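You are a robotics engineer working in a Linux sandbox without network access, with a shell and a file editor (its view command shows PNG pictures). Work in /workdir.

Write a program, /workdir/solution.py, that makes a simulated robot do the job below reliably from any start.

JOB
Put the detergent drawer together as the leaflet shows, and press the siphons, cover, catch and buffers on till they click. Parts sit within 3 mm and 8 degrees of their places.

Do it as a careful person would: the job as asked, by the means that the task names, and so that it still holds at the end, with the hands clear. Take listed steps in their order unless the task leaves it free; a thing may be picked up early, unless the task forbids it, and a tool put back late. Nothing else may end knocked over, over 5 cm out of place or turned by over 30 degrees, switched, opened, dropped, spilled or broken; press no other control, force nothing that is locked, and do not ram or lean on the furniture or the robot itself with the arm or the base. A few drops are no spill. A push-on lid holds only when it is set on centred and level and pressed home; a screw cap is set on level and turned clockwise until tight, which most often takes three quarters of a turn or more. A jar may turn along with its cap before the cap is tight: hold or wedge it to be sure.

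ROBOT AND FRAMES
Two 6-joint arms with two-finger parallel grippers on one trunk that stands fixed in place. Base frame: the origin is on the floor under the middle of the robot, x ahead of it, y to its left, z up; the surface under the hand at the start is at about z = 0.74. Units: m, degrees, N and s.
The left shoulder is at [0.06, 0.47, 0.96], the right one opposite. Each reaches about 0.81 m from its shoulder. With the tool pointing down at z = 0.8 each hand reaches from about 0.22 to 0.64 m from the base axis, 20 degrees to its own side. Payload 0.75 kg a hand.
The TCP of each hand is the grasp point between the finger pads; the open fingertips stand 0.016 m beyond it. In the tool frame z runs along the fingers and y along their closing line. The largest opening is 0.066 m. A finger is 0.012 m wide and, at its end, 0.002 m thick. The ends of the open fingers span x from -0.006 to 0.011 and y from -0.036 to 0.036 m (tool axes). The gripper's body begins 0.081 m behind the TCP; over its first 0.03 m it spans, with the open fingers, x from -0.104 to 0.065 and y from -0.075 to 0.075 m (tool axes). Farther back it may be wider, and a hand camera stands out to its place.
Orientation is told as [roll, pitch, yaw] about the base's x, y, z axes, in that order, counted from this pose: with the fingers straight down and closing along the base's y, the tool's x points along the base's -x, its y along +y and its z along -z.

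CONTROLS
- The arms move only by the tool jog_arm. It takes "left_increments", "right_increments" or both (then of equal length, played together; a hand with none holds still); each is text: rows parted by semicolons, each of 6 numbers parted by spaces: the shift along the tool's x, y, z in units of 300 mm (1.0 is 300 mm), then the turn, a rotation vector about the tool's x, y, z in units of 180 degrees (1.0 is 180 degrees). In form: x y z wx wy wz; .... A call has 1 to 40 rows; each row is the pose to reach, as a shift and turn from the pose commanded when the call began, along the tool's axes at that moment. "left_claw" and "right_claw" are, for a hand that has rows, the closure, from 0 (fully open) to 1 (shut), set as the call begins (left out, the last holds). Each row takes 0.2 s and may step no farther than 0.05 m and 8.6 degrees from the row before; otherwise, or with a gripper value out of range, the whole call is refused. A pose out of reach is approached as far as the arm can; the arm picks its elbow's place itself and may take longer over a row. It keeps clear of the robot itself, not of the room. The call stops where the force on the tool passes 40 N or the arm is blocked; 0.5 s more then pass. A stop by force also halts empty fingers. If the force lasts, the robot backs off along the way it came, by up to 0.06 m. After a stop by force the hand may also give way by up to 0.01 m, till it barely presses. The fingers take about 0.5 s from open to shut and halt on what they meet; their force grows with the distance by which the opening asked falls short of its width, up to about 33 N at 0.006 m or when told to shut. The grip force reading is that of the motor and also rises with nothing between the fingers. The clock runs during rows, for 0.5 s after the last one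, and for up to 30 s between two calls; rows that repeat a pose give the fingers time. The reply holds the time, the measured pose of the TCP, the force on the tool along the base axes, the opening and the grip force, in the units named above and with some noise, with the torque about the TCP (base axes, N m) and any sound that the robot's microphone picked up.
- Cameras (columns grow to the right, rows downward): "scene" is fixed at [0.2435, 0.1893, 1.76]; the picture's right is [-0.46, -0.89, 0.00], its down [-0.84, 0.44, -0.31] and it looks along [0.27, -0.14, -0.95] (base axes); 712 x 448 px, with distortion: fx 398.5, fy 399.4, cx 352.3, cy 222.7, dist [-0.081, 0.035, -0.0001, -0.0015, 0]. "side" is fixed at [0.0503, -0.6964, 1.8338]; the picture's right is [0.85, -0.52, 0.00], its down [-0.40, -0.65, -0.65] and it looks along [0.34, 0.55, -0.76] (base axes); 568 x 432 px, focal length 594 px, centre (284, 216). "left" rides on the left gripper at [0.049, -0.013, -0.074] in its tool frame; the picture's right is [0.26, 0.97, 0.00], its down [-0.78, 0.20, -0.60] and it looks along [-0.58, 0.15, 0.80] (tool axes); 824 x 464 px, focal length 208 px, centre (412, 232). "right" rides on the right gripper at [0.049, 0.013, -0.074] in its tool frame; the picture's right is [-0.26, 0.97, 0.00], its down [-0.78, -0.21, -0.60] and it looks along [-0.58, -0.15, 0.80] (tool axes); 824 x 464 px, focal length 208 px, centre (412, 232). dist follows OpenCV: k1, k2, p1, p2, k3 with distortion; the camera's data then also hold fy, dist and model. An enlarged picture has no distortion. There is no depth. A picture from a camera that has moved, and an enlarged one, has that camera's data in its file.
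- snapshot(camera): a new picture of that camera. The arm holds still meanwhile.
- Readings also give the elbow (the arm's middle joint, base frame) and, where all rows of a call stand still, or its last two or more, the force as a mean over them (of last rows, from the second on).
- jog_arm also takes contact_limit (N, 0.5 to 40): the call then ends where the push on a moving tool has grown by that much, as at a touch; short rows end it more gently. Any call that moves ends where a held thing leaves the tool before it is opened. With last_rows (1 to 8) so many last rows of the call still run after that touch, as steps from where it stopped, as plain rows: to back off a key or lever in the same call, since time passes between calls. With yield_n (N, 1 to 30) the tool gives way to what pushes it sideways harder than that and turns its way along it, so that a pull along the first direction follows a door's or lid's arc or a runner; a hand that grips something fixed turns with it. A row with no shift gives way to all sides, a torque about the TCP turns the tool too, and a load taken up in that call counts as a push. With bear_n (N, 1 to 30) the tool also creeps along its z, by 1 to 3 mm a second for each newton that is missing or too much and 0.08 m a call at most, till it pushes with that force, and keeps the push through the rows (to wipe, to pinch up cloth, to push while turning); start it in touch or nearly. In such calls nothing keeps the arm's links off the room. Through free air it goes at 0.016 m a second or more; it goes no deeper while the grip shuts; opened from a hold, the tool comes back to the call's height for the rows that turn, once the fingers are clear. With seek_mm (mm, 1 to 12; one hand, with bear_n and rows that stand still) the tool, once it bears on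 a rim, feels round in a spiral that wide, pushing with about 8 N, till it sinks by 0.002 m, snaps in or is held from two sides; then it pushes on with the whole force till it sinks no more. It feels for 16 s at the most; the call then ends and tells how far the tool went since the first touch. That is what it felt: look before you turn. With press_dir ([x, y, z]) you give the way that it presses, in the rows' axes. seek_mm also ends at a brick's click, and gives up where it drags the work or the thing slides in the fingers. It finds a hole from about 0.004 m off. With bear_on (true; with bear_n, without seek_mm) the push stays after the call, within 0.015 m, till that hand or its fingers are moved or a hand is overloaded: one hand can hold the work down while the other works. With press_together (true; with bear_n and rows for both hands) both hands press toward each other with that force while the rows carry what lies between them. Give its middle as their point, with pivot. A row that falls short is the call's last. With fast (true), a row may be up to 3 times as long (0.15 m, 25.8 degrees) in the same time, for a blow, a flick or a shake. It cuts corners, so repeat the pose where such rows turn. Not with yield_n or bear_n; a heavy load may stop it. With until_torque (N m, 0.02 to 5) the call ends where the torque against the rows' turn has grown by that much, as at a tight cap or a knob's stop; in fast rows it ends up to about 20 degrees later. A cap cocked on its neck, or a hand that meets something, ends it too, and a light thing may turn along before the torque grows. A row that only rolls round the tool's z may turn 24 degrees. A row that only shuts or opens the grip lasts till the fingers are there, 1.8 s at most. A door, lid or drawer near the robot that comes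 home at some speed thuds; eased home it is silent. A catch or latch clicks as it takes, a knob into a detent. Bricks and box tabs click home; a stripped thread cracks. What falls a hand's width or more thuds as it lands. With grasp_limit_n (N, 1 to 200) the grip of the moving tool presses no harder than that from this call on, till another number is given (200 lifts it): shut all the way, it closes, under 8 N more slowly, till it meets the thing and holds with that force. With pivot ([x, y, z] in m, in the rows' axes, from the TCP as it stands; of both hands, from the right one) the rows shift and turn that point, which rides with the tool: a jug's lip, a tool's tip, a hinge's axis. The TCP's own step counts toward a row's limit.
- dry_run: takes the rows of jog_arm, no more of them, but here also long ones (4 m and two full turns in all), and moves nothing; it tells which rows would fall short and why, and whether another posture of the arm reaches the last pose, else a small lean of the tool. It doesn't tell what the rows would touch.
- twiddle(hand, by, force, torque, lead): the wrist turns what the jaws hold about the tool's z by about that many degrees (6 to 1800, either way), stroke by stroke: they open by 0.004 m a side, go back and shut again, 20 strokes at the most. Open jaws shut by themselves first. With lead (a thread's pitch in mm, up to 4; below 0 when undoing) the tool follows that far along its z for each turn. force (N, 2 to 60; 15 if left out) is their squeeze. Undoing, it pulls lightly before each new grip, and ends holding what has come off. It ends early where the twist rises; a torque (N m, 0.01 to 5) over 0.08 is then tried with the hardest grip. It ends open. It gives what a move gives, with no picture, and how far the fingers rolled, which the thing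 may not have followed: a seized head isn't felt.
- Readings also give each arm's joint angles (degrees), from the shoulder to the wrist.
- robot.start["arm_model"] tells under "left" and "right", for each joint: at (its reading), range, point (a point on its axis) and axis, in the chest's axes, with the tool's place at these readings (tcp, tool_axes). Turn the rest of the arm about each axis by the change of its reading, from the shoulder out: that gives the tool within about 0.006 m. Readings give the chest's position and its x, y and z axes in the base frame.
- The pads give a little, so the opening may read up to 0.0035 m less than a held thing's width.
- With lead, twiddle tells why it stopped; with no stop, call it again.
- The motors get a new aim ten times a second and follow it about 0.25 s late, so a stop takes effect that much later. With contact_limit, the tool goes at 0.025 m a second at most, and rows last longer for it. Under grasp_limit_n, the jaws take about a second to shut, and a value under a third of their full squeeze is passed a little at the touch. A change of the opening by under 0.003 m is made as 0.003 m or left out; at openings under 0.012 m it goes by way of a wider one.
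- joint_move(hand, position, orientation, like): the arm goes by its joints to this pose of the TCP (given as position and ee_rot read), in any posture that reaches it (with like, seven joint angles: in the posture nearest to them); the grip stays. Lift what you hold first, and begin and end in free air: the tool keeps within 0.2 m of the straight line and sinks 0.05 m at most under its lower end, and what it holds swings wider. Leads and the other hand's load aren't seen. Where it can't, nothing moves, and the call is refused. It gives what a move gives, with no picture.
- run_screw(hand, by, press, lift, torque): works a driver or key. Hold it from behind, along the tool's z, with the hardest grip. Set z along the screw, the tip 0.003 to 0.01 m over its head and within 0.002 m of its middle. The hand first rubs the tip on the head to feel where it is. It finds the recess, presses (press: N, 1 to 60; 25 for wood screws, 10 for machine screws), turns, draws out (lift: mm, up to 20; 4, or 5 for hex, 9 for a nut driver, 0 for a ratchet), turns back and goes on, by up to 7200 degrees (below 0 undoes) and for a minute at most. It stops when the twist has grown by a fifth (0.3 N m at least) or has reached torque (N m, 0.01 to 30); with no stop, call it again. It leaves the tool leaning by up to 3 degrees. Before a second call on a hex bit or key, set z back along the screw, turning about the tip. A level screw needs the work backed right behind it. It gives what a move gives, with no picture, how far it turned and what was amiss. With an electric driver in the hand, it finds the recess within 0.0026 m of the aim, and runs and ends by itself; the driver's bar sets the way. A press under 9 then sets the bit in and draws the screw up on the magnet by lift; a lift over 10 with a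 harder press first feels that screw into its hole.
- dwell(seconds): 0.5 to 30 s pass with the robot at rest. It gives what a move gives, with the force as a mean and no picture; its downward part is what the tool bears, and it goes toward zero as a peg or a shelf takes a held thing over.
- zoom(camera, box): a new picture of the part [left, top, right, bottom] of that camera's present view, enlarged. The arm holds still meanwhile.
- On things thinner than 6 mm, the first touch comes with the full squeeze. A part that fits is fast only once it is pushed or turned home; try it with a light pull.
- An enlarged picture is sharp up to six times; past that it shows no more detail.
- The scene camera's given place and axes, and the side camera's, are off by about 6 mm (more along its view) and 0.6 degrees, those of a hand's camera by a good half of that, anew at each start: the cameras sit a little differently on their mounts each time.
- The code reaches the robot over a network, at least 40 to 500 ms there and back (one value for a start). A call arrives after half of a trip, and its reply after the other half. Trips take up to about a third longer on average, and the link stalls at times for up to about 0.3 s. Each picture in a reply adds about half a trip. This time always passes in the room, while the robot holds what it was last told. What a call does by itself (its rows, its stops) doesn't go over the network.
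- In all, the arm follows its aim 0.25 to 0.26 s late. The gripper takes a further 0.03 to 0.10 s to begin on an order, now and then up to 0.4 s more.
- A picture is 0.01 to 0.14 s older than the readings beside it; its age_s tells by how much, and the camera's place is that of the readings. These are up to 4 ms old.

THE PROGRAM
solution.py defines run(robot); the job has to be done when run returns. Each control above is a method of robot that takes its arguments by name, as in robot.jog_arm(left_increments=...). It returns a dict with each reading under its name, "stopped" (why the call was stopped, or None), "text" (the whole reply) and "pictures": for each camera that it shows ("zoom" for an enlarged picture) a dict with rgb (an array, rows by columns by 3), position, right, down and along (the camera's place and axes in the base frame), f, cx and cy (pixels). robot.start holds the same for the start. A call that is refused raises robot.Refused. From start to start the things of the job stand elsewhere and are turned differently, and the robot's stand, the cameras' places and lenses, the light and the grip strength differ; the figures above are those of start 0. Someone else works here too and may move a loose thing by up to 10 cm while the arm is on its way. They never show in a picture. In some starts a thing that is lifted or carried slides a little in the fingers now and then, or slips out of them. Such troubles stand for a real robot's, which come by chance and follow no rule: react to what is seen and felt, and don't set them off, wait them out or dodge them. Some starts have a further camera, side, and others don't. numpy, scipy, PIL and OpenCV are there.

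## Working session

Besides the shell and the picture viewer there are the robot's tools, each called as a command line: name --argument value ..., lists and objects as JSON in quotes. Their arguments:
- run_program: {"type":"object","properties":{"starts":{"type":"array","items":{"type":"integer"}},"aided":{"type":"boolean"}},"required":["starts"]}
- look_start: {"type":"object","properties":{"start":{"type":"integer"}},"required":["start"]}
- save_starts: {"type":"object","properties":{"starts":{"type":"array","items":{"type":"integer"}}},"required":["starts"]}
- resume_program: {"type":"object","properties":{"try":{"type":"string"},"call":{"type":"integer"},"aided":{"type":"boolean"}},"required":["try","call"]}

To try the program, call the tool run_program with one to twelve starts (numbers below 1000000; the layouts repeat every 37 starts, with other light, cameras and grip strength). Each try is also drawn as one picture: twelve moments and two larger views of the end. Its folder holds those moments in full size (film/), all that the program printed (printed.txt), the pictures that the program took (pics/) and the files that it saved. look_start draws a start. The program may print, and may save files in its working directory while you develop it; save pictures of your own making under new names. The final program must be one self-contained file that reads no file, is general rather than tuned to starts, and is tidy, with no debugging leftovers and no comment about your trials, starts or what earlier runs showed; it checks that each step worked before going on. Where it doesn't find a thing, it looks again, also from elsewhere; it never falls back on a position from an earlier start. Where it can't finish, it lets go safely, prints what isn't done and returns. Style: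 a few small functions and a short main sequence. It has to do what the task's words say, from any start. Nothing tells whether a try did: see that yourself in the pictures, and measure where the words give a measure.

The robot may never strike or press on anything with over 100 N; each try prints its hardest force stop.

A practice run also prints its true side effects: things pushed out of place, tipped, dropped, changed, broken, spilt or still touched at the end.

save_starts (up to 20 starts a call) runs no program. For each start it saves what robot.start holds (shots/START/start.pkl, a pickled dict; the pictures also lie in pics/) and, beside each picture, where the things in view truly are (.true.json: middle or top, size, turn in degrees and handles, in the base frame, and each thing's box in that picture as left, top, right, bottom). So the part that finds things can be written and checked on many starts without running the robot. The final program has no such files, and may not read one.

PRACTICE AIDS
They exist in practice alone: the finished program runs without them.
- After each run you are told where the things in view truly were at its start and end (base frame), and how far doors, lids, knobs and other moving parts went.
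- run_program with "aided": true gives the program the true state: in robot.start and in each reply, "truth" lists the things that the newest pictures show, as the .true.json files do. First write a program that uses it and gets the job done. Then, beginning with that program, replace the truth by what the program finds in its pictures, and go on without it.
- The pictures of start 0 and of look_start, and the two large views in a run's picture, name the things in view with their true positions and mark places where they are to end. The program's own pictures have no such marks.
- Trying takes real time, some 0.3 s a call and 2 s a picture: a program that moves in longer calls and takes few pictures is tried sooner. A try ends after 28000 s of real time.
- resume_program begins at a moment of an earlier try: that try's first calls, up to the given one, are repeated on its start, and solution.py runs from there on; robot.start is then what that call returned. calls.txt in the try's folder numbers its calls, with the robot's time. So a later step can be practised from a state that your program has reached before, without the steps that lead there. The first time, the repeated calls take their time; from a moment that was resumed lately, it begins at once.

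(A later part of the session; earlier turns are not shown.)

```bash
cd /workdir && cat src/80_skills*; cat dev/m3.py dev/hooks.py dev/build.sh dev/sum.sh dev/ev.sh
```

```text
# ---------------------------------------------------------------- taking and leaving things

TIP = np.array([[x, 0, 16] for x in (-2, 8)]) * MM


def lift(arm, **how):
    """Raise the hand, with what it holds, clear of everything."""
    points = np.r_[TIP, apply(arm.grip, arm.held.corners)] if arm.held else TIP
    arm.move(raised(arm.tool, points), **how)


def rest(cell, busy=None):
    """Take the arms out of the way, but for the busy one. A loaded hand stays low over the table."""
    for arm in cell.arms:
        goal = arm.model.joints(pose((0.36, 0.44 * arm.outward, CLEAR + 0.07), DOWN)) if arm.held else arm.rest
        if arm is not busy and abs(arm.q - goal).max() > 5 * DEG:
            travel(arm, cell.world, goal)


def take_hold(cell, thing, plan):
    """Close the fingers on the thing, and check its width between them."""
    arm, world, thing.pose = plan.arm, cell.world, plan.start
    rest(cell, arm)
    arm.open_to(opening_for(plan.width, 0.012))
    travel(arm, world, arm.model.joints(raised(thing.pose @ plan.grasp, TIP)))
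    look_at(arm, world, thing.carrier or thing, spread_of((4, 4, 1.5), (0.3, 0.3, 3 * (thing.turns > 0))))
    goal = thing.pose @ plan.grasp
    arm.settle(shifted(goal, 0.014 * Z), 2.5 * MM)
    arm.settle(goal, 1.3 * MM)
    arm.open_to(0)
    log('  opening', arm.opening * 1e3, 'of', plan.width * 1e3)
    if not 0.4 * plan.width < arm.opening < plan.width + 2 * MM:
        raise Trouble(f'the fingers did not close on the {thing.name}')
    miss = apply(inv(arm.tool), goal[:3, 3]) * [1, 0, 1]
    arm.held, arm.grip, arm.width = thing, pose(miss) @ inv(plan.grasp), plan.width


def pick(cell, part, plan):
    arm = plan.arm
    take_hold(cell, part, plan)
    part.pose, part.carrier = None, arm
    arm.move(shifted(arm.tool, 0.018 * Z), step=0.004, free=False)
    lift(arm)


def let_go(arm, world, carrier=None):
    """Open the fingers and lift them straight off."""
    arm.relax()
    world.put(arm.held, arm.tool @ arm.grip)
    arm.held.carrier, arm.held = carrier, None
    arm.open_to(opening_for(arm.width, 0.007))
    lift(arm, step=0.008)


def set_down(arm, world, T):
    """Stand the held part on the table."""
    part = arm.held
    travel(arm, world, arm.model.joints(raised(T @ inv(arm.grip), apply(arm.grip, part.corners))))
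    if not part.base:
        look_at_grip(arm, world, CARRIED)
    arm.settle(shifted(T, 0.008 * Z) @ inv(arm.grip), 2 * MM)
    arm.move(shifted(T, -0.004 * Z) @ inv(arm.grip), step=0.004, free=False)
    let_go(arm, world)
    part.pose = T


def free_places(world, part, side, reserved=()):
    """Poses for the part on bare table on this side, those in easiest reach first."""
    relief = Relief(world.others(part) + list(reserved), part.radius + 0.028)
    places = grid((0.33, 0.56), (-0.44, 0.45), 0.02).reshape(-1, 3)
    places = [p for p in places if relief.headroom(np.eye(4), [p]) > -0.001]
    places.sort(key=lambda p: abs(p[0] - 0.42) + 0.5 * abs(p[1] - 0.3 * side))
    yaws = yaw_of(world.drawer.pose @ part.seat) + np.radians([0, 90, 45, -45][:4 if part.turns else 1])
    return [pose(p, about_z(yaw)) for p in places[:12:3] for yaw in yaws]


def clear_way(cell, goal):
    """Set aside the parts that stand where the drawer is to slide."""
    world, drawer = cell.world, cell.world.drawer
    lane = [([box((-150, 150), (-90, 90), (0, 50), WHITE)], shifted(goal, (drawer.pose - goal)[:3, 3] * k)) for k in (0, 0.5, 1)]
    relief = Relief(lane, 8 * MM)
    for part in world.parts:
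        if part.pose is not None and part.carrier is None and relief.headroom(part.pose, part.corners) < -0.01:
            places = free_places(world, part, np.sign(part.pose[1, 3] - goal[1, 3]), lane)
            plan = next(filter(None, (plan_move(cell.arms, world, part, part.pose, T) for T in places)), None)
            if plan is None:
                raise Trouble(f'there is no room to set the {part.name} aside')
            pick(cell, part, plan)
            set_down(plan.arm, world, plan.end)


def slide_drawer(cell, goal):
    """Take the drawer by its near wall and slide it to the goal."""
    world, drawer = cell.world, cell.world.drawer
    clear_way(cell, goal)
    plan = plan_move(cell.arms, world, drawer, drawer.pose, goal)
    if plan is None:
        raise Trouble('the drawer cannot be reached')
    take_hold(cell, drawer, plan)
    arm, end = plan.arm, shifted(goal @ plan.grasp, 0.003 * Z)
    arm.move(pose([*arm.tool[:2, 3], end[2, 3]], arm.tool[:3, :3]), free=False)
    arm.move(end, step=0.008, free=False)
    arm.move(shifted(arm.tool, -0.005 * Z), free=False)
    let_go(arm, world)
    rest(cell)
    cell.scene.find_drawer()
    if np.linalg.norm((drawer.pose - goal)[:2, 3]) > 0.02:
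        raise Trouble('the drawer did not come along')


# ---------------------------------------------------------------- seating the parts

SHIFTS = np.array([(0, 0), (0, 0), (0, 0), (1.3, 0), (-1.3, 0), (0, 1.3), (0, -1.3), (2.5, 0), (-2.5, 0)]) * MM


def heights(arm, world, seat):
    """How high the corners of the held part's underside are above its seat in the drawer."""
    corners = arm.held.corners
    return apply(inv(world.drawer.pose @ seat) @ arm.tool @ arm.grip, corners[corners[:, 2] == 0])[:, 2]


def enter(arm, world, seat):
    """Bring the held part over its seat in the drawer, and tap it down till it is in its guides."""
    drawer, part = world.drawer, arm.held

    def tool_at(height, shift=(0, 0, 0)):
        return shifted(drawer.pose @ shifted(seat, height * Z) @ inv(arm.grip), shift)

    travel(arm, world, arm.model.joints(raised(tool_at(0), apply(arm.grip, part.corners))))
    look_at(arm, world, drawer, spread_of((4, 4, 2), (0.7, 0.7, 1.5)), arm.view())
    if part.radius > 0.06:
        take_post(arm.other, world, apply(drawer.pose, seat[:3, 3]))
    look_at_grip(arm, world, CARRIED)
    for ahead, across in SHIFTS:
        arm.move(tool_at(part.entry + 0.011), free=False)
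        look_at_work(arm, world, HOVERING)
        forward = unit((arm.tool @ arm.mount)[:3, 2] * [1, 1, 0])
        shift = ahead * forward + across * np.cross(Z, forward)
        arm.settle(tool_at(part.entry + 0.005, shift), 1.5 * MM, arm.grip[:3, 3], tries=2)
        arm.move(tool_at(part.entry - 0.007, shift), step=0.007, free=False)
        log('  tap', part.name, gap(inv(drawer.pose @ seat) @ arm.tool @ arm.grip, pose(part.entry * Z)) * [1e3, 1e3, 1e3, 57, 57, 57])
        if heights(arm, world, seat).mean() < part.entry - 0.003:
            look_at_work(arm, world, HOVERING)
            h = heights(arm, world, seat) - part.entry; log('  ends', h.min() * 1e3, h.max() * 1e3)
            if heights(arm, world, seat).max() < part.entry - 0.0025:
                return
    raise Trouble(f'the {part.name} does not go into its guides')


def lower(arm, world, seat, height):
    """Lower the part in its guides, in steps and kept level, to this height over its seat."""
    start = heights(arm, world, seat).mean()
    for level in np.linspace(start, height, int(abs(start - height) / 0.013) + 2)[1:]:
        place = apply(inv(world.drawer.pose @ seat) @ arm.tool, arm.grip[:3, 3])
        arm.move(world.drawer.pose @ seat @ pose([*place[:2], level]) @ inv(arm.grip), step=0.006, free=False)
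        if arm.other.post is not None:
            look_at_work(arm, world, GUIDED)
        h = heights(arm, world, seat); log('  lowered', level * 1e3, h.min() * 1e3, h.max() * 1e3, place * 1e3)
        if heights(arm, world, seat).max() > max(level, 0) + 0.007:
            raise Trouble(f'the {arm.held.name} does not go down')


def push_home(arm, world, point):
    """Push ever harder with this point of the tool, till a click is heard."""
    T0 = arm.tool
    for force in range(6, 43, 4):
        if not arm.clicks:
            arm.push(point, -force * world.drawer.pose[:3, 2])
            log('  push', force, arm.clicks, arm.reply[arm.side + '_force'], gap(arm.tool, T0) * [1e3, 1e3, 1e3, 57, 57, 57])
    arm.relax()


def press(cell, part):
    """Press on the part's top with the shut fingertips, till it clicks."""
    world, above = cell.world, shifted(part.pose, part.early * Z)
    plan = plan_move(cell.arms, world, part, above, above)
    if plan is None:
        raise Trouble(f'the {part.name} cannot be reached')
    arm, plan.arm.clicks = plan.arm, 0
    rest(cell, arm)
    travel(arm, world, arm.model.joints(raised(plan.start @ plan.grasp, TIP)))
    arm.open_to(0)
    look_at(arm, world, world.drawer, spread_of((3, 3, 2), (0.6, 0.6, 1)), arm.view())
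    tip = TIP[apply(arm.tool, TIP)[:, 2].argmin()] if arm.tool[2, 2] > -0.98 else TIP.mean(0)
    touch = shifted(arm.tool, apply(part.pose, part.top) - apply(arm.tool, tip))
    arm.settle(shifted(touch, 0.012 * Z), 1.5 * MM, tip)
    try:
        arm.move(shifted(touch, -0.002 * Z), step=0.005, free=False)
        push_home(arm, world, tip)
    finally:
        part.done = arm.clicks > 0
    log('  pressed', gap(arm.tool, touch)[:3] * 1e3)
    lift(arm)
    if not part.done:
        raise Trouble(f'the {part.name} does not click')


def install(arm, world, seat):
    """Put the held part into the drawer at this seat."""
    part, drawer, arm.clicks = arm.held, world.drawer, 0
    try:
        enter(arm, world, seat)
        lower(arm, world, seat, part.early or -0.002)
        if part.clicks and not part.early:
            push_home(arm, world, arm.grip[:3, 3])
        elif not part.early:
            arm.push(arm.grip[:3, 3], -4 * drawer.pose[:3, 2])
        look_at_work(arm, world, GUIDED)
        h = heights(arm, world, seat); log('  final', part.name, h.min() * 1e3, h.max() * 1e3); log('  rel', gap(inv(drawer.pose @ seat) @ arm.tool @ arm.grip, np.eye(4)) * [1e3, 1e3, 1e3, 57, 57, 57])
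        if heights(arm, world, seat).max() > part.early + 0.004:
            raise Trouble(f'the {part.name} does not go down')
    except Trouble:
        if not arm.clicks:
            raise
    part.done = np.allclose(seat[:3, 3], part.seat[:3, 3]) and (arm.clicks > 0 or not part.clicks)
    try:
        let_go(arm, world, drawer)
    finally:
        part.pose = drawer.pose @ seat


def destinations(cell, part, side):
    """Where the part may go next, and whether that is in the drawer: its seat, or places on the way there."""
    world = cell.world
    seat = world.drawer.pose @ part.seat
    yield seat, True
    slots = [(world.drawer.pose @ twin.seat, True) for twin in world.parts
             if twin is not part and twin.grips == part.grips and twin.base and twin.carrier is not world.drawer]
    for T, inside in slots + [(T, False) for T in free_places(world, part, side)]:
        if plan_move(cell.arms, world, part, T, seat, part.early):
            yield T, inside


def fetch(cell, part):
    """Pick the part up with the grasp that gets it farthest."""
    if part.pose is None:
        raise Trouble(f'the {part.name} is not to be seen')
    for T, inside in destinations(cell, part, np.sign(part.pose[1, 3])):
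        plan = plan_move(cell.arms, cell.world, part, part.pose, T, part.early * inside)
        if plan:
            log('PLAN', part.name.replace(' ', '_'), plan.arm.side, 'cost %.1f' % plan.cost, 'lean %.0f' % np.degrees(np.arcsin(plan.grasp[2, 0])), plan.grasp[:3, 3] * 1e3, plan.width, inside)
            return pick(cell, part, plan)
    raise Trouble(f'the {part.name} cannot be reached')


def deliver(cell, arm):
    """Put the held part where its present grip gets it farthest."""
    world, part = cell.world, arm.held
    for T, inside in destinations(cell, part, arm.outward):
        end = plan_end(arm, world, part, T, part.early * inside)
        if end is not None:
            return install(arm, world, inv(world.drawer.pose) @ end) if inside else set_down(arm, world, end)
    raise Trouble(f'there is no place for the {part.name}')


def assemble(cell, part):
    """Get the part into its place, by way of another place if need be, and press it home if it is one that clicks."""
    for _ in range(4):
        if part.done:
            return
        if part.carrier in cell.arms:
            deliver(cell, part.carrier)
        elif part.carrier is cell.world.drawer and part.clicks:
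            press(cell, part)
        else:
            fetch(cell, part)
            deliver(cell, part.carrier)
    if not part.done:
        raise Trouble(f'the {part.name} cannot be brought to its place')
RESUME = None
STOP = None
def run(real):
    try:
        if RESUME: cell, extra = restore(RESUME, real); home = extra['home']
        else:
            cell = Cell(Proxy(real)); look_round(cell); home = cell.world.drawer.pose
            miss = [t.name for t in cell.world.things if t.pose is None]
            if miss: print('missing', miss)
            for a in cell.arms: attempt(cell, calibrate, a)
            checkpoint('cal', cell, home=home)
        world = cell.world
        if world.drawer.pose[0, 3] > home[0, 3] - 0.05 and not world.parts[-2].done:
            attempt(cell, slide_drawer, shifted(home, -0.14 * home[:3, 1])); checkpoint('drag', cell, home=home)
        for part in world.parts:
            if part.name == STOP: break
            if not part.done:
                if part.name == 'front': attempt(cell, slide_drawer, home)
                attempt(cell, assemble, part); checkpoint(part.name, cell, home=home)
        rest(cell)
    except Exception as t:
        print('FAILED', repr(t)); log(traceback.format_exc())
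    print('real %.0f' % (time.time() - _T0), 'done', sum(p.done for p in cell.world.parts))

# ======== DEV HOOKS
import time, pickle, sys, traceback
np.set_printoptions(precision=2, suppress=True, linewidth=200)
_N = [0]; LOG = open('log.txt', 'w'); _T0 = time.time(); _R = [None]
def log(*a): print('%4.0f' % (time.time() - _T0), *a, file=LOG, flush=True)
def overlay(view, solids, T, others, veil):
    im = np.ascontiguousarray(view.rgb.astype(np.uint8)[:, :, ::-1])
    e = Edges(view, solids, T, list(others), list(veil), 4, 4)
    if e.count:
        for p, tt in zip(e.pixels, e.matches(T, 1.0)[1]):
            cv2.circle(im, (int(p[0] * 16), int(p[1] * 16)), 14, (0, 200, 0) if tt > 0.3 else (0, 0, 255), -1, cv2.LINE_AA, 4)
    return im
_init = Fit.__init__
def _fit(self, views, solids, guess, spread, others=(), veil=(), **kw):
    t = time.time(); _init(self, views, solids, guess, spread, others, veil, **kw); _N[0] += 1
    f = sys._getframe(1)
    while f.f_code.co_name.startswith(('<', '_')): f = f.f_back
    th = f.f_locals.get('thing') or f.f_locals.get('part'); g = gap(self.pose, guess)
    log('  fit', _N[0], f.f_code.co_name, th.name if th else '', 's%.2f n%d' % (self.score, self.count), (g[:3] * 1e3).round(1), (g[3:] / DEG).round(1), '%.1fs' % (time.time() - t))
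    for k, v in enumerate(views): cv2.imwrite('f%03d_%d.jpg' % (_N[0], k), overlay(v, solids, self.pose, others, veil), [1, 90])
Fit.__init__ = _fit
_follow = Arm.follow
def _fol(self, path, free=True):
    _follow(self, path, free); g = gap(self.tool, self.model.tool(path[-1]))
    log('   move', self.side[0], len(path), 'q', np.degrees(path[-1]).round(), 'err', (g[:3] * 1e3).round(1), 'dq', np.degrees(self.q - path[-1]), '' if free else 'F %s' % self.reply[self.side + '_force'])
Arm.follow = _fol
_learn = learn
def learn(arm, sightings):
    t = time.time(); n = _learn(arm, sightings); S = [s for s in sightings if s is not None]
    r = np.array([gap(seen @ inv(arm.mount), arm.model.tool(q)) for q, seen, w in S]).reshape(-1, 6)
    log('  learn', n, len(S), 'mm', np.linalg.norm(r[:, :3], axis=1) * 1e3, 'deg', np.linalg.norm(r[:, 3:], axis=1) / DEG, 'off', arm.model.offsets / DEG, '%.1fs' % (time.time() - t))
    return n
class Proxy:
    """Counts calls; keeps the first start for resumed runs."""
    def __init__(self, robot, start=None): self.robot = robot; self.start = start or robot.start; self.Refused = robot.Refused; self.n = 0
    def __getattr__(self, k):
        if k.startswith('__'): raise AttributeError(k)
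        def call(**kw):
            self.n += 1; r = getattr(self.robot, k)(**kw)
            if r.get('stopped'): log('STOPPED', r['stopped'])
            extra = [l for l in r['text'].split('\n') if l and 'joints allow' not in l and not l.startswith(('left_', 'right_', 'time_s', 'chest'))]
            if extra and k == 'jog_arm': log('TEXT', extra)
            return r
        return call
def checkpoint(name, cell, **extra):
    nm = lambda c: getattr(c, 'name', None)
    st = dict(n=cell.robot.n, start=cell.robot.start, things={t.name: (t.pose, getattr(t, 'done', None), nm(t.carrier)) for t in cell.world.things}, eye=cell.scene.eye, extra=extra,
              arms=[{k: v for k, v in a.__dict__.items() if k not in ('robot', 'model', 'held', 'other')} | {'errors': a.model.errors} for a in cell.arms])
    pickle.dump(st, open('cp_%s.pkl' % name.replace(' ', '_'), 'wb')); log('CHECKPOINT', name, 'call', cell.robot.n)
def restore(path, real):
    st = pickle.load(open(path, 'rb')); robot = Proxy(real, st['start']); robot.n = st['n']; cell = Cell(robot); cell.scene.eye = st['eye']
    by = {t.name: t for t in cell.world.things}
    for t in cell.world.things: t.pose, t.done, c = st['things'][t.name]; t.carrier = by.get(c)
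    for a, d in zip(cell.arms, st['arms']): e = d.pop('errors'); a.__dict__.update(d); a.model = Kinematics(a.shoulder, e)
    return cell, st['extra']
#!/bin/bash
# usage: build.sh [main file]   (no argument: final program)
cd /workdir; if [ -z "$1" ]; then cat src/*.py > solution.py; else cat src/*.py dev/hooks.py $1 > solution.py; fi; python3 -m py_compile solution.py && wc -l solution.py
#!/bin/bash
# sum.sh RUNS...: one line per part
for r in "$@"; do echo -n "== $r"; /workdir/dev/ev.sh $r "PLAN|tap|final|TROUBLE|STOPPED|TEXT|Error|push" 130 | awk '/PLAN/{printf " | %s %s%s:", substr($3,1,1) substr($3,index($3,"_")+1,3),substr($4,1,1),$8; next} /tap/{printf "t"; next} /final/{printf " %s/%s",$(NF-1),$NF; next} /push/{if($4==1)printf " @%s",$3; next} /heard: snap/{next} {sub(/\[. File.*/,""); printf " <<%s>>",$0}'; echo; done
#!/bin/bash
# ev.sh RUN [pattern]: the events of a run
grep -E "${2:-PLAN|tap|ends|final|TROUBLE|STOPPED|TEXT|opening|pressed|Error}" /workdir/runs/$1/log.txt | sed -E 's/([0-9]\.[0-9])[0-9]+/\1/g; s/  */ /g; s/\[ /[/g' | cut -c1-${3:-150}
```

```bash
cd /workdir && ls runs/031_start11 | grep -v '^f[0-9]' ; grep -n "PLAN green" -A28 runs/031_start11/log.txt | sed -E 's/([0-9]\.[0-9])[0-9]+/\1/g; s/  */ /g; s/\[ /[/g' | cut -c1-170 | head -50; cat runs/031_start11/printed.txt | head -20
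```

```text
calls.txt
cp_cal.pkl
cp_drag.pkl
cp_far_divider.pkl
cp_near_divider.pkl
film
film.png
log.txt
pics
printed.txt
solution.py
254: 433 PLAN green_gate right cost 2.2 lean -12 [0. -0.7 66.8] 0.0 True
255- 437 move l 26 q [24. -31. 121. -0. 90. 24.] err [-0.1 0.3 0.8] dq [0.0 -0.2 0. 0.0 -0.1 -0.0] 
256- 442 move r 20 q [29. 57. 40. -10. 73. 37.] err [-0.5 -0.7 1.8] dq [-0.0 -0.6 0.8 0.0 -0.4 0.1] 
257- 443 fit 150 look_at gate holder s0.6 n87 [-0.3 -0.4 0.1] [-0.2 -0.5 0.1] 0.1s
258- 444 fit 151 look_at gate holder s0.6 n86 [0. -0. -0.] [-0. -0.1 0. ] 0.1s
259- 445 move r 2 q [29. 57. 43. -10. 70. 37.] err [0.5 1.2 1.4] dq [0.0 0.1 -0.6 0.1 0.4 0.0] 
260- 446 move r 2 q [29. 58. 44. -11. 68. 37.] err [0. 1.4 1.5] dq [0.0 -0.0 -0.2 0.1 0.1 -0.2] 
261- 447 move r 1 q [29. 58. 44. -11. 68. 37.] err [0.4 -0.1 1.3] dq [-0. 0.1 -0.4 -0.0 0.4 0.1] 
262- 449 opening 18.9 of 20.0
263- 451 move r 5 q [29. 57. 43. -10. 70. 37.] err [0.3 0.8 1.6] dq [0.0 0.1 -0.6 0.0 0.4 0.0] F [17.2, 9.9, -4.9]
264- 456 move r 5 q [29. 55. 35. -10. 80. 36.] err [-0.6 0.1 -0.8] dq [-0.0 0.0 -0.0 0.1 0.1 0.0] 
265- 465 STOPPED stopped in row 24 (right hand): the held thing left the tool; the commanded pose is now the measured one
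266- 465 TEXT ['stopped in row 24 (right hand): the held thing left the tool; the commanded pose is now the measured one']
267- 465 TROUBLE the right arm stopped: stopped in row 24 (right hand): the held thing left the tool; the commanded pose is now the measured one [' File "solution.py", li
268- 473 move r 26 q [-24. -31. 121. 0. 90. -24.] err [-2.8 0.1 -0.1] dq [-1.7 -0.5 0.4 1.4 0.1 -1.5] 
269- 476 fit 152 measure drawer s0.5 n371 [0.9 11. -0.3] [0.5 -1.1 -1.1] 0.3s
270- 477 fit 153 measure drawer s0.7 n591 [1. 10.6 -1.2] [0. -1.2 -1.2] 0.3s
271- 480 fit 154 measure divider holder s0.7 n145 [-0. -0.3 -1. ] [0. 0. -0.7] 0.1s
272- 481 fit 155 measure gate holder s0.5 n103 [-3.6 2.3 -1.3] [0. 0. 2.7] 0.1s
273- 482 fit 156 measure front s0.4 n146 [-0.1 0.5 -1.4] [0. 0. -0.3] 0.1s
274- 482 fit 157 measure front s0.7 n154 [-0. 0.5 -1.6] [0. 0. -0.3] 0.1s
275- 483 fit 158 measure sieve s0.7 n156 [1. -5.3 0.2] [0. 0. -5.7] 0.1s
276- 483 fit 159 measure sieve s0.3 n71 [9.3 1.3 -0.2] [0. 0. -5.6] 0.1s
277- 484 fit 160 measure cover s0.7 n77 [-0.1 0.3 0.1] [0. 0. -0.6] 0.0s
278- 484 fit 161 measure cover s0.8 n87 [-0.1 0.3 0. ] [0. 0. -0.6] 0.1s
279- 485 fit 162 measure green gate s0.4 n24 [15.6 3.4 0. ] [0. 0. 15.1] 0.1s
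280- 486 fit 163 measure yellow baffle s0.7 n53 [0.4 0.1 -0.2] [0. 0. 0.2] 0.1s
281- 487 fit 164 measure pink siphon s0.6 n19 [0.2 0.2 -0.1] [0. 0. 0.] 0.0s
282- 488 fit 165 measure blue siphon s0.5 n18 [-0.9 2.1 -0.2] [0. 0. 0.] 0.1s
--
287: 491 PLAN green_gate right cost 0.5 lean 0 [-2.5 0. 65. ] 0.0 True
288- 497 move r 27 q [57. 52. 49. -2. 78. 45.] err [3.2 5.6 13.8] dq [-0.0 -0.6 -1.4 0.1 0.3 0.4 ] 
289- 497 fit 170 look_at green gate s0.1 n12 [1.3 1.8 0.7] [0.2 -0.1 -0.1] 0.1s
290- 497 fit 171 look_at green gate s0.1 n16 [0.1 -0.6 0.7] [0.1 -0. -3.1] 0.1s
291- 497 TROUBLE the green gate is not where it was [' File "solution.py", line 1107, in look_at']
292- 501 move r 4 q [57. 51. 43. -2. 84. 46.] err [1.5 1.8 10.6] dq [-0.0 -0.7 -0.5 -0.0 0.2 0.3] F [2.5, 3.4, -6.4]
293- 505 move r 27 q [-24. -31. 121. -0. 90. -24.] err [-1.4 0.9 -1.3] dq [-1.3 -0.4 0.5 1.3 -0.1 -1.1 ] 
294- 509 fit 172 measure drawer s0.5 n359 [0.9 10.9 -0.6] [0.4 -1.1 -1.1] 0.2s
295- 509 fit 173 measure drawer s0.7 n591 [1. 10.6 -1.2] [0. -1.2 -1.2] 0.2s
296- 512 fit 174 measure divider holder s0.6 n145 [-0.2 -0.5 -1. ] [0. 0. -0.7] 0.1s
297- 513 fit 175 measure gate holder s0.5 n104 [-3.8 2.4 -1.3] [0. 0. 2.7] 0.1s
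298- 514 fit 176 measure front s0.4 n145 [-0.3 0.5 -1.4] [0. 0. -0.3] 0.2s
299- 514 fit 177 measure front s0.7 n154 [-0.2 0.5 -1.6] [0. 0. -0.3] 0.2s
300- 515 fit 178 measure sieve s0.7 n157 [0.8 -5.4 0.3] [0. 0. -5.7] 0.1s
301- 516 fit 179 measure sieve s0.3 n73 [9.1 1.2 -0.2] [0. 0. -5.7] 0.1s
302- 516 fit 180 measure cover s0.7 n77 [-0.1 0.3 0.1] [0. 0. -0.6] 0.1s
303- 517 fit 181 measure cover s0.8 n87 [-0.1 0.3 0. ] [0. 0. -0.6] 0.1s
304- 518 fit 182 measure green gate s0.3 n17 [1.2 2.7 -0. ] [0. 0. 0.2] 0.1s
305- 518 fit 183 measure yellow baffle s0.7 n53 [0.3 0.1 -0.2] [0. 0. 0.2] 0.1s
306- 519 fit 184 measure pink siphon s0.6 n19 [0.2 0.2 -0.1] [0. 0. 0.] 0.0s
Trouble: the right arm stopped: stopped in row 24 (right hand): the held thing left the tool; the commanded pose is now the measured one.
Trouble: the green gate is not where it was.
Trouble: the green gate is not where it was.
Trouble: the green gate is not where it was.
Trouble: the green gate is not to be seen.
FAILED Trouble('the green gate is not to be seen')
real 599 done 2
```

```bash
cd /workdir && cat shots/11/pics/*scene*.true.json 2>/dev/null | head -c 1500; ls shots/11 shots/11/pics; grep -n "left the tool" -B3 -A3 runs/031_start11/calls.txt | cut -c1-220
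```

```text
{"time_s": 0.0, "things": [{"name": "long divider", "centre": [0.512, 0.286, 0.768], "size": [0.223, 0.009, 0.046], "yaw": -1.0, "tilt": 0, "foot_top_z": [0.745, 0.791], "box": [226, 212, 259, 309]}, {"name": "long divider", "centre": [0.511, 0.238, 0.768], "size": [0.223, 0.009, 0.046], "yaw": -1.0, "tilt": 0, "foot_top_z": [0.745, 0.791], "box": [246, 205, 280, 302]}, {"name": "liquid gate", "centre": [0.612, -0.205, 0.776], "size": [0.044, 0.004, 0.062], "yaw": -99.0, "tilt": 0, "foot_top_z": [0.745, 0.807], "box": [419, 141, 440, 155]}, {"name": "prewash baffle", "centre": [0.66, -0.212, 0.776], "size": [0.044, 0.004, 0.062], "yaw": -99.0, "tilt": 0, "foot_top_z": [0.745, 0.807], "box": [414, 122, 435, 137]}, {"name": "powder sieve", "centre": [0.646, -0.337, 0.771], "size": [0.058, 0.043, 0.062], "yaw": -96.0, "tilt": 0, "foot_top_z": [0.74, 0.802], "box": [458, 106, 491, 135]}, {"name": "drawer front", "centre": [0.58, 0.377, 0.77], "size": [0.032, 0.168, 0.06], "yaw": -115.0, "tilt": 0, "foot_top_z": [0.74, 0.8], "box": [183, 206, 213, 285]}, {"name": "blue siphon", "centre": [0.54, -0.2, 0.76], "size": [0.016, 0.016, 0.04], "yaw": -73.0, "tilt": 0, "foot_top_z": [0.74, 0.78], "box": [435, 172, 444, 184]}, {"name": "pink siphon", "centre": [0.524, -0.267, 0.76], "size": [0.016, 0.016, 0.04], "yaw": -123.0, "tilt": 0, "foot_top_z": [0.74, 0.78], "box": [462, 168, 473, 180]}, {"name": "softener cover", "centre": [0.57, -0.35, 0.749], "size": [0.076, 0.044, 0.018], "yaw":shots/11:
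pics
start.pkl

shots/11/pics:
000_left.json
000_left.png
000_left.true.json
000_right.json
000_right.png
000_right.true.json
000_scene.json
000_scene.png
000_scene.true.json
000_side.json
000_side.png
000_side.true.json
```

```bash
cd /workdir && rm -rf runs/00* runs/01[0-5]* runs/01[7-9]* runs/02[0-9]* && dev/build.sh dev/m3.py
```

```text
1566 solution.py
```

run_program --starts '[37,38,39,40,42,43,44,56]'

```text
start 37: the program ran to its end; ended at 1031 s after 598 calls; force stops 0; side effects: none; picture: runs/032_start37/film.png
truly, at the start (base frame, m): long divider middle [0.498, 0.311, 0.768], turned 2.0 degrees; long divider middle [0.5, 0.263, 0.768], turned 2.0 degrees; liquid gate middle [0.67, -0.213, 0.776], turned -85.0 degrees; prewash baffle middle [0.718, -0.209, 0.776], turned -85.0 degrees; powder sieve middle [0.634, -0.297, 0.771], turned -103.0 degrees; drawer front middle [0.596, 0.38, 0.77], turned -91.0 degrees; blue siphon middle [0.567, -0.186, 0.76], turned -105.0 degrees; pink siphon middle [0.53, -0.186, 0.76], turned -81.0 degrees; softener cover middle [0.551, -0.31, 0.749], turned -112.0 degrees; rubber buffer middle [0.416, -0.087, 0.748], turned -101.0 degrees; rubber buffer middle [0.483, -0.246, 0.748], turned -79.0 degrees; release catch middle [0.423, -0.254, 0.749], turned -89.0 degrees; divider holder middle [0.499, 0.289, 0.748], turned -88.0 degrees; detergent drawer middle [0.55, 0.018, 0.773], turned -90.0 degrees
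truly, at the end (base frame, m): long divider middle [0.523, 0.017, 0.77], turned -91.0 degrees; long divider middle [0.568, 0.016, 0.77], turned 89.0 degrees; liquid gate middle [0.502, -0.003, 0.778], turned 0.0 degrees; prewash baffle middle [0.591, 0.036, 0.778], turned 0.0 degrees; powder sieve middle [0.59, -0.056, 0.778], turned -91.0 degrees; drawer front middle [0.548, 0.15, 0.778], turned -91.0 degrees; blue siphon middle [0.545, -0.067, 0.768], turned -93.0 degrees; pink siphon middle [0.547, 0.079, 0.768], turned 35.0 degrees; softener cover middle [0.546, -0.049, 0.802], turned -91.0 degrees; rubber buffer middle [0.595, -0.112, 0.787], turned -70.0 degrees; rubber buffer middle [0.495, -0.111, 0.787], turned -21.0 degrees; release catch middle [0.545, -0.111, 0.788], turned -89.0 degrees
Trouble: the pink siphon does not go down.
Trouble: the fingers did not close on the catch.
real 1564 done 12

start 38: the program ran to its end; ended at 1028 s after 633 calls; force stops 0; side effects: none; picture: runs/032_start38/film.png
truly, at the start (base frame, m): long divider middle [0.529, 0.188, 0.768], turned 3.0 degrees; long divider middle [0.532, 0.14, 0.768], turned 3.0 degrees; liquid gate middle [0.675, -0.268, 0.776], turned -110.0 degrees; prewash baffle middle [0.72, -0.284, 0.776], turned -110.0 degrees; powder sieve middle [0.75, -0.383, 0.771], turned -96.0 degrees; drawer front middle [0.652, 0.301, 0.77], turned -97.0 degrees; blue siphon middle [0.526, -0.273, 0.76], turned -96.0 degrees; pink siphon middle [0.532, -0.314, 0.76], turned -59.0 degrees; softener cover middle [0.571, -0.405, 0.749], turned -76.0 degrees; rubber buffer middle [0.399, -0.246, 0.748], turned -63.0 degrees; rubber buffer middle [0.389, -0.316, 0.748], turned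 -121.0 degrees; release catch middle [0.478, -0.402, 0.749], turned -88.0 degrees; divider holder middle [0.531, 0.166, 0.748], turned -87.0 degrees; detergent drawer middle [0.55, -0.082, 0.773], turned -90.0 degrees; gate holder middle [0.697, -0.276, 0.748], turned -110.0 degrees
truly, at the end (base frame, m): long divider middle [0.521, -0.077, 0.77], turned -90.0 degrees; long divider middle [0.567, -0.078, 0.77], turned 90.0 degrees; liquid gate middle [0.5, -0.108, 0.778], turned -179.0 degrees; prewash baffle middle [0.589, -0.057, 0.778], turned 1.0 degrees; powder sieve middle [0.59, -0.149, 0.778], turned -90.0 degrees; drawer front middle [0.543, 0.055, 0.778], turned -89.0 degrees; blue siphon middle [0.545, -0.161, 0.768], turned -75.0 degrees; pink siphon middle [0.544, -0.015, 0.768], turned -37.0 degrees; softener cover middle [0.545, -0.143, 0.802], turned -90.0 degrees; rubber buffer middle [0.595, -0.205, 0.787], turned -4.0 degrees; rubber buffer middle [0.495, -0.206, 0.787], turned -62.0 degrees; release catch middle [0.545, -0.205, 0.788], turned -89.0 degrees
Trouble: the front does not go down.
Trouble: the left arm does not reach.
real 1668 done 12

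start 39: the program ran to its end; ended at 854 s after 514 calls; force stops 0; side effects: none; picture: runs/032_start39/film.png
truly, at the start (base frame, m): long divider middle [0.555, 0.275, 0.768], turned 1.0 degrees; long divider middle [0.556, 0.227, 0.768], turned 1.0 degrees; liquid gate middle [0.653, -0.196, 0.776], turned -89.0 degrees; prewash baffle middle [0.701, -0.195, 0.776], turned -89.0 degrees; powder sieve middle [0.646, -0.324, 0.771], turned -78.0 degrees; drawer front middle [0.467, 0.345, 0.77], turned -97.0 degrees; blue siphon middle [0.595, -0.212, 0.76], turned -127.0 degrees; pink siphon middle [0.525, -0.192, 0.76], turned -112.0 degrees; softener cover middle [0.542, -0.328, 0.749], turned -96.0 degrees; rubber buffer middle [0.414, -0.118, 0.748], turned -58.0 degrees; rubber buffer middle [0.448, -0.182, 0.748], turned -110.0 degrees; release catch middle [0.412, -0.226, 0.749], turned -76.0 degrees; detergent drawer middle [0.55, 0.018, 0.773], turned -90.0 degrees; divider holder middle [0.555, 0.253, 0.748], turned -89.0 degrees
truly, at the end (base frame, m): long divider middle [0.523, 0.019, 0.77], turned -90.0 degrees; long divider middle [0.568, 0.017, 0.77], turned 90.0 degrees; liquid gate middle [0.501, -0.002, 0.778], turned 0.0 degrees; prewash baffle middle [0.589, 0.037, 0.778], turned 0.0 degrees; powder sieve middle [0.589, -0.056, 0.778], turned -91.0 degrees; drawer front middle [0.467, 0.345, 0.77], turned -97.0 degrees; blue siphon middle [0.545, -0.066, 0.768], turned -110.0 degrees; pink siphon middle [0.546, 0.08, 0.768], turned -94.0 degrees; softener cover middle [0.545, -0.048, 0.802], turned -90.0 degrees; rubber buffer middle [0.495, -0.11, 0.787], turned -27.0 degrees; rubber buffer middle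 [0.595, -0.111, 0.787], turned -59.0 degrees; release catch middle [0.545, -0.11, 0.788], turned -90.0 degrees
Trouble: the drawer did not come along.
Trouble: the drawer cannot be reached.
Trouble: the drawer cannot be reached.
Trouble: the drawer cannot be reached.
Trouble: the drawer cannot be reached.
FAILED Trouble('the drawer cannot be reached')
real 1301 done 11

start 40: the program ran to its end; ended at 913 s after 648 calls; force stops 0; side effects: none; picture: runs/032_start40/film.png
truly, at the start (base frame, m): long divider middle [0.541, 0.298, 0.768], turned -8.0 degrees; long divider middle [0.535, 0.251, 0.768], turned -8.0 degrees; liquid gate middle [0.641, -0.191, 0.776], turned -94.0 degrees; prewash baffle middle [0.689, -0.195, 0.776], turned -94.0 degrees; powder sieve middle [0.641, -0.336, 0.771], turned -112.0 degrees; drawer front middle [0.612, 0.414, 0.77], turned -81.0 degrees; blue siphon middle [0.556, -0.182, 0.76], turned -110.0 degrees; pink siphon middle [0.593, -0.233, 0.76], turned -76.0 degrees; softener cover middle [0.557, -0.312, 0.749], turned -84.0 degrees; rubber buffer middle [0.462, -0.192, 0.748], turned -105.0 degrees; rubber buffer middle [0.458, -0.273, 0.748], turned -128.0 degrees; release catch middle [0.484, -0.319, 0.749], turned -68.0 degrees; detergent drawer middle [0.55, 0.018, 0.773], turned -90.0 degrees; divider holder middle [0.538, 0.277, 0.748], turned -98.0 degrees
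truly, at the end (base frame, m): long divider middle [0.523, 0.019, 0.77], turned -91.0 degrees; long divider middle [0.568, 0.018, 0.77], turned 89.0 degrees; liquid gate middle [0.501, -0.001, 0.778], turned -1.0 degrees; prewash baffle middle [0.59, 0.038, 0.778], turned 0.0 degrees; powder sieve middle [0.589, -0.055, 0.778], turned -91.0 degrees; drawer front middle [0.556, 0.175, 0.773], turned -90.0 degrees; blue siphon middle [0.545, -0.065, 0.768], turned -104.0 degrees; pink siphon middle [0.546, 0.081, 0.768], turned -93.0 degrees; softener cover middle [0.545, -0.047, 0.802], turned -91.0 degrees; rubber buffer middle [0.495, -0.109, 0.787], turned -53.0 degrees; rubber buffer middle [0.595, -0.109, 0.787], turned -68.0 degrees; release catch middle [0.545, -0.109, 0.788], turned -90.0 degrees
Trouble: the front does not go down.
Trouble: the front does not go down.
real 1526 done 12

start 42: the program ran to its end; ended at 756 s after 527 calls; force stops 0; side effects: none; picture: runs/032_start42/film.png
truly, at the start (base frame, m): long divider middle [0.578, 0.282, 0.768], turned -6.0 degrees; long divider middle [0.573, 0.234, 0.768], turned -6.0 degrees; liquid gate middle [0.648, -0.202, 0.776], turned -92.0 degrees; prewash baffle middle [0.695, -0.203, 0.776], turned -92.0 degrees; powder sieve middle [0.64, -0.307, 0.771], turned -98.0 degrees; drawer front middle [0.593, 0.406, 0.77], turned -73.0 degrees; blue siphon middle [0.595, -0.211, 0.76], turned -70.0 degrees; pink siphon middle [0.598, -0.173, 0.76], turned -87.0 degrees; softener cover middle [0.545, -0.325, 0.749], turned -103.0 degrees; rubber buffer middle [0.546, -0.18, 0.748], turned -125.0 degrees; rubber buffer middle [0.465, -0.266, 0.748], turned -62.0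 degrees; release catch middle [0.356, -0.167, 0.749], turned -105.0 degrees; detergent drawer middle [0.55, 0.018, 0.773], turned -90.0 degrees; divider holder middle [0.575, 0.261, 0.748], turned -96.0 degrees
truly, at the end (base frame, m): long divider middle [0.52, 0.014, 0.77], turned -91.0 degrees; long divider middle [0.564, 0.013, 0.77], turned 89.0 degrees; liquid gate middle [0.497, -0.006, 0.778], turned -2.0 degrees; prewash baffle middle [0.587, 0.033, 0.778], turned -1.0 degrees; powder sieve middle [0.586, -0.06, 0.778], turned -91.0 degrees; drawer front middle [0.545, 0.146, 0.778], turned -91.0 degrees; blue siphon middle [0.541, -0.07, 0.768], turned -62.0 degrees; pink siphon middle [0.543, 0.076, 0.768], turned -94.0 degrees; softener cover middle [0.541, -0.052, 0.802], turned -91.0 degrees; rubber buffer middle [0.59, -0.115, 0.787], turned -36.0 degrees; rubber buffer middle [0.49, -0.113, 0.787], turned 0.0 degrees; release catch middle [0.54, -0.114, 0.788], turned -91.0 degrees
Trouble: the fingers did not close on the far buffer.
real 1189 done 12

start 43: the program ran to its end; ended at 949 s after 565 calls; force stops 0; side effects: none; picture: runs/032_start43/film.png
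truly, at the start (base frame, m): long divider middle [0.53, 0.194, 0.768], turned 14.0 degrees; long divider middle [0.542, 0.147, 0.768], turned 14.0 degrees; liquid gate middle [0.676, -0.31, 0.776], turned -97.0 degrees; prewash baffle middle [0.724, -0.317, 0.776], turned -97.0 degrees; powder sieve middle [0.717, -0.405, 0.771], turned -85.0 degrees; drawer front middle [0.608, 0.311, 0.77], turned -103.0 degrees; blue siphon middle [0.424, -0.265, 0.76], turned -71.0 degrees; pink siphon middle [0.561, -0.368, 0.76], turned -89.0 degrees; softener cover middle [0.629, -0.414, 0.749], turned -73.0 degrees; rubber buffer middle [0.574, -0.312, 0.748], turned -60.0 degrees; rubber buffer middle [0.508, -0.323, 0.748], turned -76.0 degrees; release catch middle [0.458, -0.396, 0.749], turned -76.0 degrees; divider holder middle [0.536, 0.173, 0.748], turned -76.0 degrees; detergent drawer middle [0.55, -0.082, 0.773], turned -90.0 degrees
truly, at the end (base frame, m): long divider middle [0.523, -0.079, 0.77], turned -91.0 degrees; long divider middle [0.568, -0.08, 0.77], turned 89.0 degrees; liquid gate middle [0.501, -0.099, 0.778], turned -1.0 degrees; prewash baffle middle [0.59, -0.061, 0.778], turned 0.0 degrees; powder sieve middle [0.59, -0.153, 0.778], turned -91.0 degrees; drawer front middle [0.548, 0.053, 0.778], turned -91.0 degrees; blue siphon middle [0.544, -0.163, 0.768], turned -84.0 degrees; pink siphon middle [0.547, -0.017, 0.768], turned -71.0 degrees; softener cover middle [0.545, -0.145, 0.802], turned -91.0 degrees; rubber buffer middle [0.494, -0.207, 0.787], turned 12.0 degrees; rubber buffer middle [0.594, -0.208, 0.787], turned -7.0 degrees; release catch middle [0.544, -0.207, 0.788], turned 89.0 degrees
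real 1469 done 12

start 44: the program ran to its end; ended at 689 s after 495 calls; force stops 0; side effects: none; picture: runs/032_start44/film.png
truly, at the start (base frame, m): long divider middle [0.47, 0.194, 0.768], turned -3.0 degrees; long divider middle [0.467, 0.146, 0.768], turned -3.0 degrees; liquid gate middle [0.62, -0.292, 0.776], turned -81.0 degrees; prewash baffle middle [0.667, -0.285, 0.776], turned -81.0 degrees; powder sieve middle [0.628, -0.381, 0.771], turned -100.0 degrees; drawer front middle [0.577, 0.302, 0.77], turned -85.0 degrees; blue siphon middle [0.692, -0.186, 0.76], turned -61.0 degrees; pink siphon middle [0.522, -0.346, 0.76], turned -91.0 degrees; softener cover middle [0.543, -0.412, 0.749], turned -103.0 degrees; rubber buffer middle [0.484, -0.277, 0.748], turned -82.0 degrees; rubber buffer middle [0.416, -0.287, 0.748], turned -54.0 degrees; release catch middle [0.372, -0.258, 0.749], turned -80.0 degrees; divider holder middle [0.469, 0.172, 0.748], turned -93.0 degrees; detergent drawer middle [0.55, -0.082, 0.773], turned -90.0 degrees; gate holder middle [0.644, -0.289, 0.748], turned -81.0 degrees
truly, at the end (base frame, m): long divider middle [0.522, -0.079, 0.77], turned -91.0 degrees; long divider middle [0.567, -0.08, 0.77], turned 89.0 degrees; liquid gate middle [0.501, -0.099, 0.778], turned 0.0 degrees; prewash baffle middle [0.59, -0.061, 0.778], turned -1.0 degrees; powder sieve middle [0.589, -0.154, 0.778], turned -91.0 degrees; drawer front middle [0.547, 0.053, 0.778], turned -91.0 degrees; blue siphon middle [0.544, -0.164, 0.768], turned -86.0 degrees; pink siphon middle [0.546, -0.018, 0.768], turned -61.0 degrees; softener cover middle [0.544, -0.146, 0.802], turned -91.0 degrees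; rubber buffer middle [0.494, -0.207, 0.787], turned -18.0 degrees; rubber buffer middle [0.594, -0.208, 0.787], turned 3.0 degrees; release catch middle [0.544, -0.208, 0.788], turned -90.0 degrees
real 1125 done 12

start 56: the program ran to its end; ended at 773 s after 538 calls; force stops 0; side effects: none; picture: runs/032_start56/film.png
truly, at the start (base frame, m): long divider middle [0.55, 0.284, 0.768], turned -3.0 degrees; long divider middle [0.547, 0.236, 0.768], turned -3.0 degrees; liquid gate middle [0.622, -0.214, 0.776], turned -79.0 degrees; prewash baffle middle [0.669, -0.205, 0.776], turned -79.0 degrees; powder sieve middle [0.677, -0.33, 0.771], turned -77.0 degrees; drawer front middle [0.573, 0.411, 0.77], turned -90.0 degrees; blue siphon middle [0.553, -0.173, 0.76], turned -89.0 degrees; pink siphon middle [0.55, -0.208, 0.76], turned -111.0 degrees; softener cover middle [0.417, -0.272, 0.749], turned -83.0 degrees; rubber buffer middle [0.45, -0.178, 0.748], turned -88.0 degrees; rubber buffer middle [0.385, -0.109, 0.748], turned -122.0 degrees; release catch middle [0.397, -0.172, 0.749], turned -77.0 degrees; detergent drawer middle [0.55, 0.018, 0.773], turned -90.0 degrees; gate holder middle [0.645, -0.209, 0.748], turned -79.0 degrees; divider holder middle [0.548, 0.263, 0.748], turned -93.0 degrees
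truly, at the end (base frame, m): long divider middle [0.522, 0.017, 0.77], turned -90.0 degrees; long divider middle [0.567, 0.016, 0.77], turned 90.0 degrees; liquid gate middle [0.5, -0.003, 0.778], turned 0.0 degrees; prewash baffle middle [0.589, 0.036, 0.778], turned 0.0 degrees; powder sieve middle [0.589, -0.056, 0.778], turned -90.0 degrees; drawer front middle [0.546, 0.149, 0.778], turned -90.0 degrees; blue siphon middle [0.544, -0.067, 0.768], turned -87.0 degrees; pink siphon middle [0.545, 0.079, 0.768], turned -113.0 degrees; softener cover middle [0.544, -0.049, 0.802], turned -91.0 degrees; rubber buffer middle [0.494, -0.111, 0.787], turned -31.0 degrees; rubber buffer middle [0.594, -0.112, 0.787], turned -76.0 degrees; release catch middle [0.544, -0.111, 0.788], turned -90.0 degrees
real 1217 done 12
```

```bash
cd /workdir && dev/sum.sh 032_start{37,38,39,40,42,43,44,56}
```

```text
== 032_start37 | fdiv l0:t -0.0/0.0 | ndiv l0:t -0.5/-0.4 | ggat r-28:t -1.0/-0.5 | ybaf r-44:t -0.9/-0.6 | psip r-20:t 16.1/16.3 << 734 TROUBLE the pink siphon does not go down >> | psip r28:t 12.4/12.4 @10 | bsip r-4:t 11.5/11.6 @10 | ccov r0:t @10 -0.3/1.2 | ssie r-12:t 1.1/2.1 | fbuf r0:tt @10 -0.4/0.3 | nbuf r0:t @14 0.3/1.0 | ccat r0: <<1278 TROUBLE the fingers did not close on the catch >> | ccat r0:t @18 -0.6/0.0 | ffro l-4:t 0.4/0.6
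== 032_start38 | fdiv l-8:t -0.5/-0.3 | fdiv r0:t -0.3/0.0 | ndiv l-8:t -0.5/-0.4 | ggat r24:ttttttt -2.5/-2.4 | ybaf r-40:t -1.0/-0.8 | psip r0:t 12.1/12.1 @14 | bsip r0:t 12.2/12.7 @14 | ccov r0:t @14 -0.3/1.1 | ssie r-36:t 0.4/2.2 | fbuf r0:tt @10 0.2/0.9 | nbuf r0:t @14 0.1/0.7 | ccat r0:t @14 -0.3/-0.1 | ffro l-16:t <<1538 TROUBLE the front does not go down >> <<1542 TROUBLE the left arm does not reach >>t -3.3/0.9
== 032_start39 | fdiv l0:t -0.1/0.0 | ndiv l0:t -0.8/-0.3 | ggat r-24:t -0.9/-0.8 | ybaf r-40:t -0.9/-0.6 | psip r-32:t 12.0/12.1 @18 | bsip r-4:t 11.4/11.6 @18 | ccov r0:t @14 -0.3/1.2 | ssie r-8:t 0.6/1.7 | fbuf r0:t @10 -0.5/0.2 | nbuf r0:t @10 -0.0/0.6 | ccat r0:t @14 -0.4/0.0 <<1251 TROUBLE the drawer did not come along >> <<1263 TROUBLE the drawer cannot be reached >> <<1275 TROUBLE the drawer cannot be reached >> <<1287 TROUBLE the drawer cannot be reached >> <<1301 TROUBLE the drawer cannot be reached >>
== 032_start40 | fdiv l0:t 0.0/0.1 | ndiv l0:t -0.4/-0.2 | ggat r-24:t -1.2/-1.1 | ybaf r-36:t -1.1/-0.4 | psip r-32:t 10.4/10.4 @14 | bsip r0:t 13.0/13.1 @14 | ccov r0:t @10 0.1/0.8 | ssie r-8:t 0.6/1.3 | fbuf r0:ttt @14 0.5/1.0 | nbuf r0:t @14 0.4/0.7 | ccat r0:t @10 -0.6/0.6 | ffro l-4:t <<1195 TROUBLE the front does not go down >>tt <<1308 TROUBLE the front does not go down >>tttttttt -1.3/-0.1
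== 032_start42 | fdiv l0:t 0.0/0.0 | ndiv l0:t -0.2/0.1 | ggat r-20:t -1.2/-0.9 | ybaf r-36:t -1.4/-1.1 | psip r-32:t 11.0/11.1 @14 | bsip r-4:t 11.6/11.9 @10 | ccov r0:t @14 0.3/0.6 | ssie r-8:t 0.3/1.3 | fbuf r0: << 845 TROUBLE the fingers did not close on the far buffer >> | fbuf r0:t @10 0.1/0.5 | nbuf r0:t @10 0.0/0.4 | ccat r0:t @14 -0.9/-0.7 | ffro l-4:t 0.6/1.7
== 032_start43 | fdiv l-4:t -1.2/0.1 | fdiv r0:t -0.1/0.0 | ndiv l-8:t -0.7/0.0 | ggat r-20:t -1.1/-1.0 | ybaf r-32:t -1.1/-0.7 | psip r0:t 12.5/12.7 @18 | bsip r0:t 10.5/10.6 @14 | ccov r0:t @10 -0.1/1.1 | ssie r-24:t 0.9/1.4 | fbuf r0:tt @10 0.0/0.7 | nbuf r0:tt @14 -0.1/0.4 | ccat r0:t @14 -0.3/-0.0 | ffro l-20:t 0.2/1.3
== 032_start44 | fdiv l-32:t -0.0/0.1 | ndiv l-8:t -0.6/0.8 | ggat r-4:t -1.0/-0.6 | ybaf r-16:t -1.2/-1.1 | psip r0:t 11.4/11.5 @6 | bsip r-32:t 12.5/12.6 @14 | ccov r0:t @14 -0.3/1.0 | ssie r0:t 0.9/1.7 | fbuf r0:t @14 0.6/1.2 | nbuf r0:t @14 0.4/1.1 | ccat r0:t @14 -0.5/-0.1 | ffro l-20:t 0.7/0.9
== 032_start56 | fdiv l0:t -0.0/0.1 | ndiv l0:t -0.6/-0.0 | ggat r-12:t -0.7/-0.6 | ybaf r-24:t -1.3/-1.0 | psip r-24:t 11.9/11.9 @14 | bsip r0:t 10.9/11.1 @18 | ccov r0:t @18 0.4/1.5 | ssie r-16:t 0.6/1.3 | fbuf r0:t @10 -0.4/0.2 | nbuf r0:t @18 -0.2/0.4 | ccat r0:t @14 -0.5/-0.2 | ffro l0:t 0.2/2.7
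```

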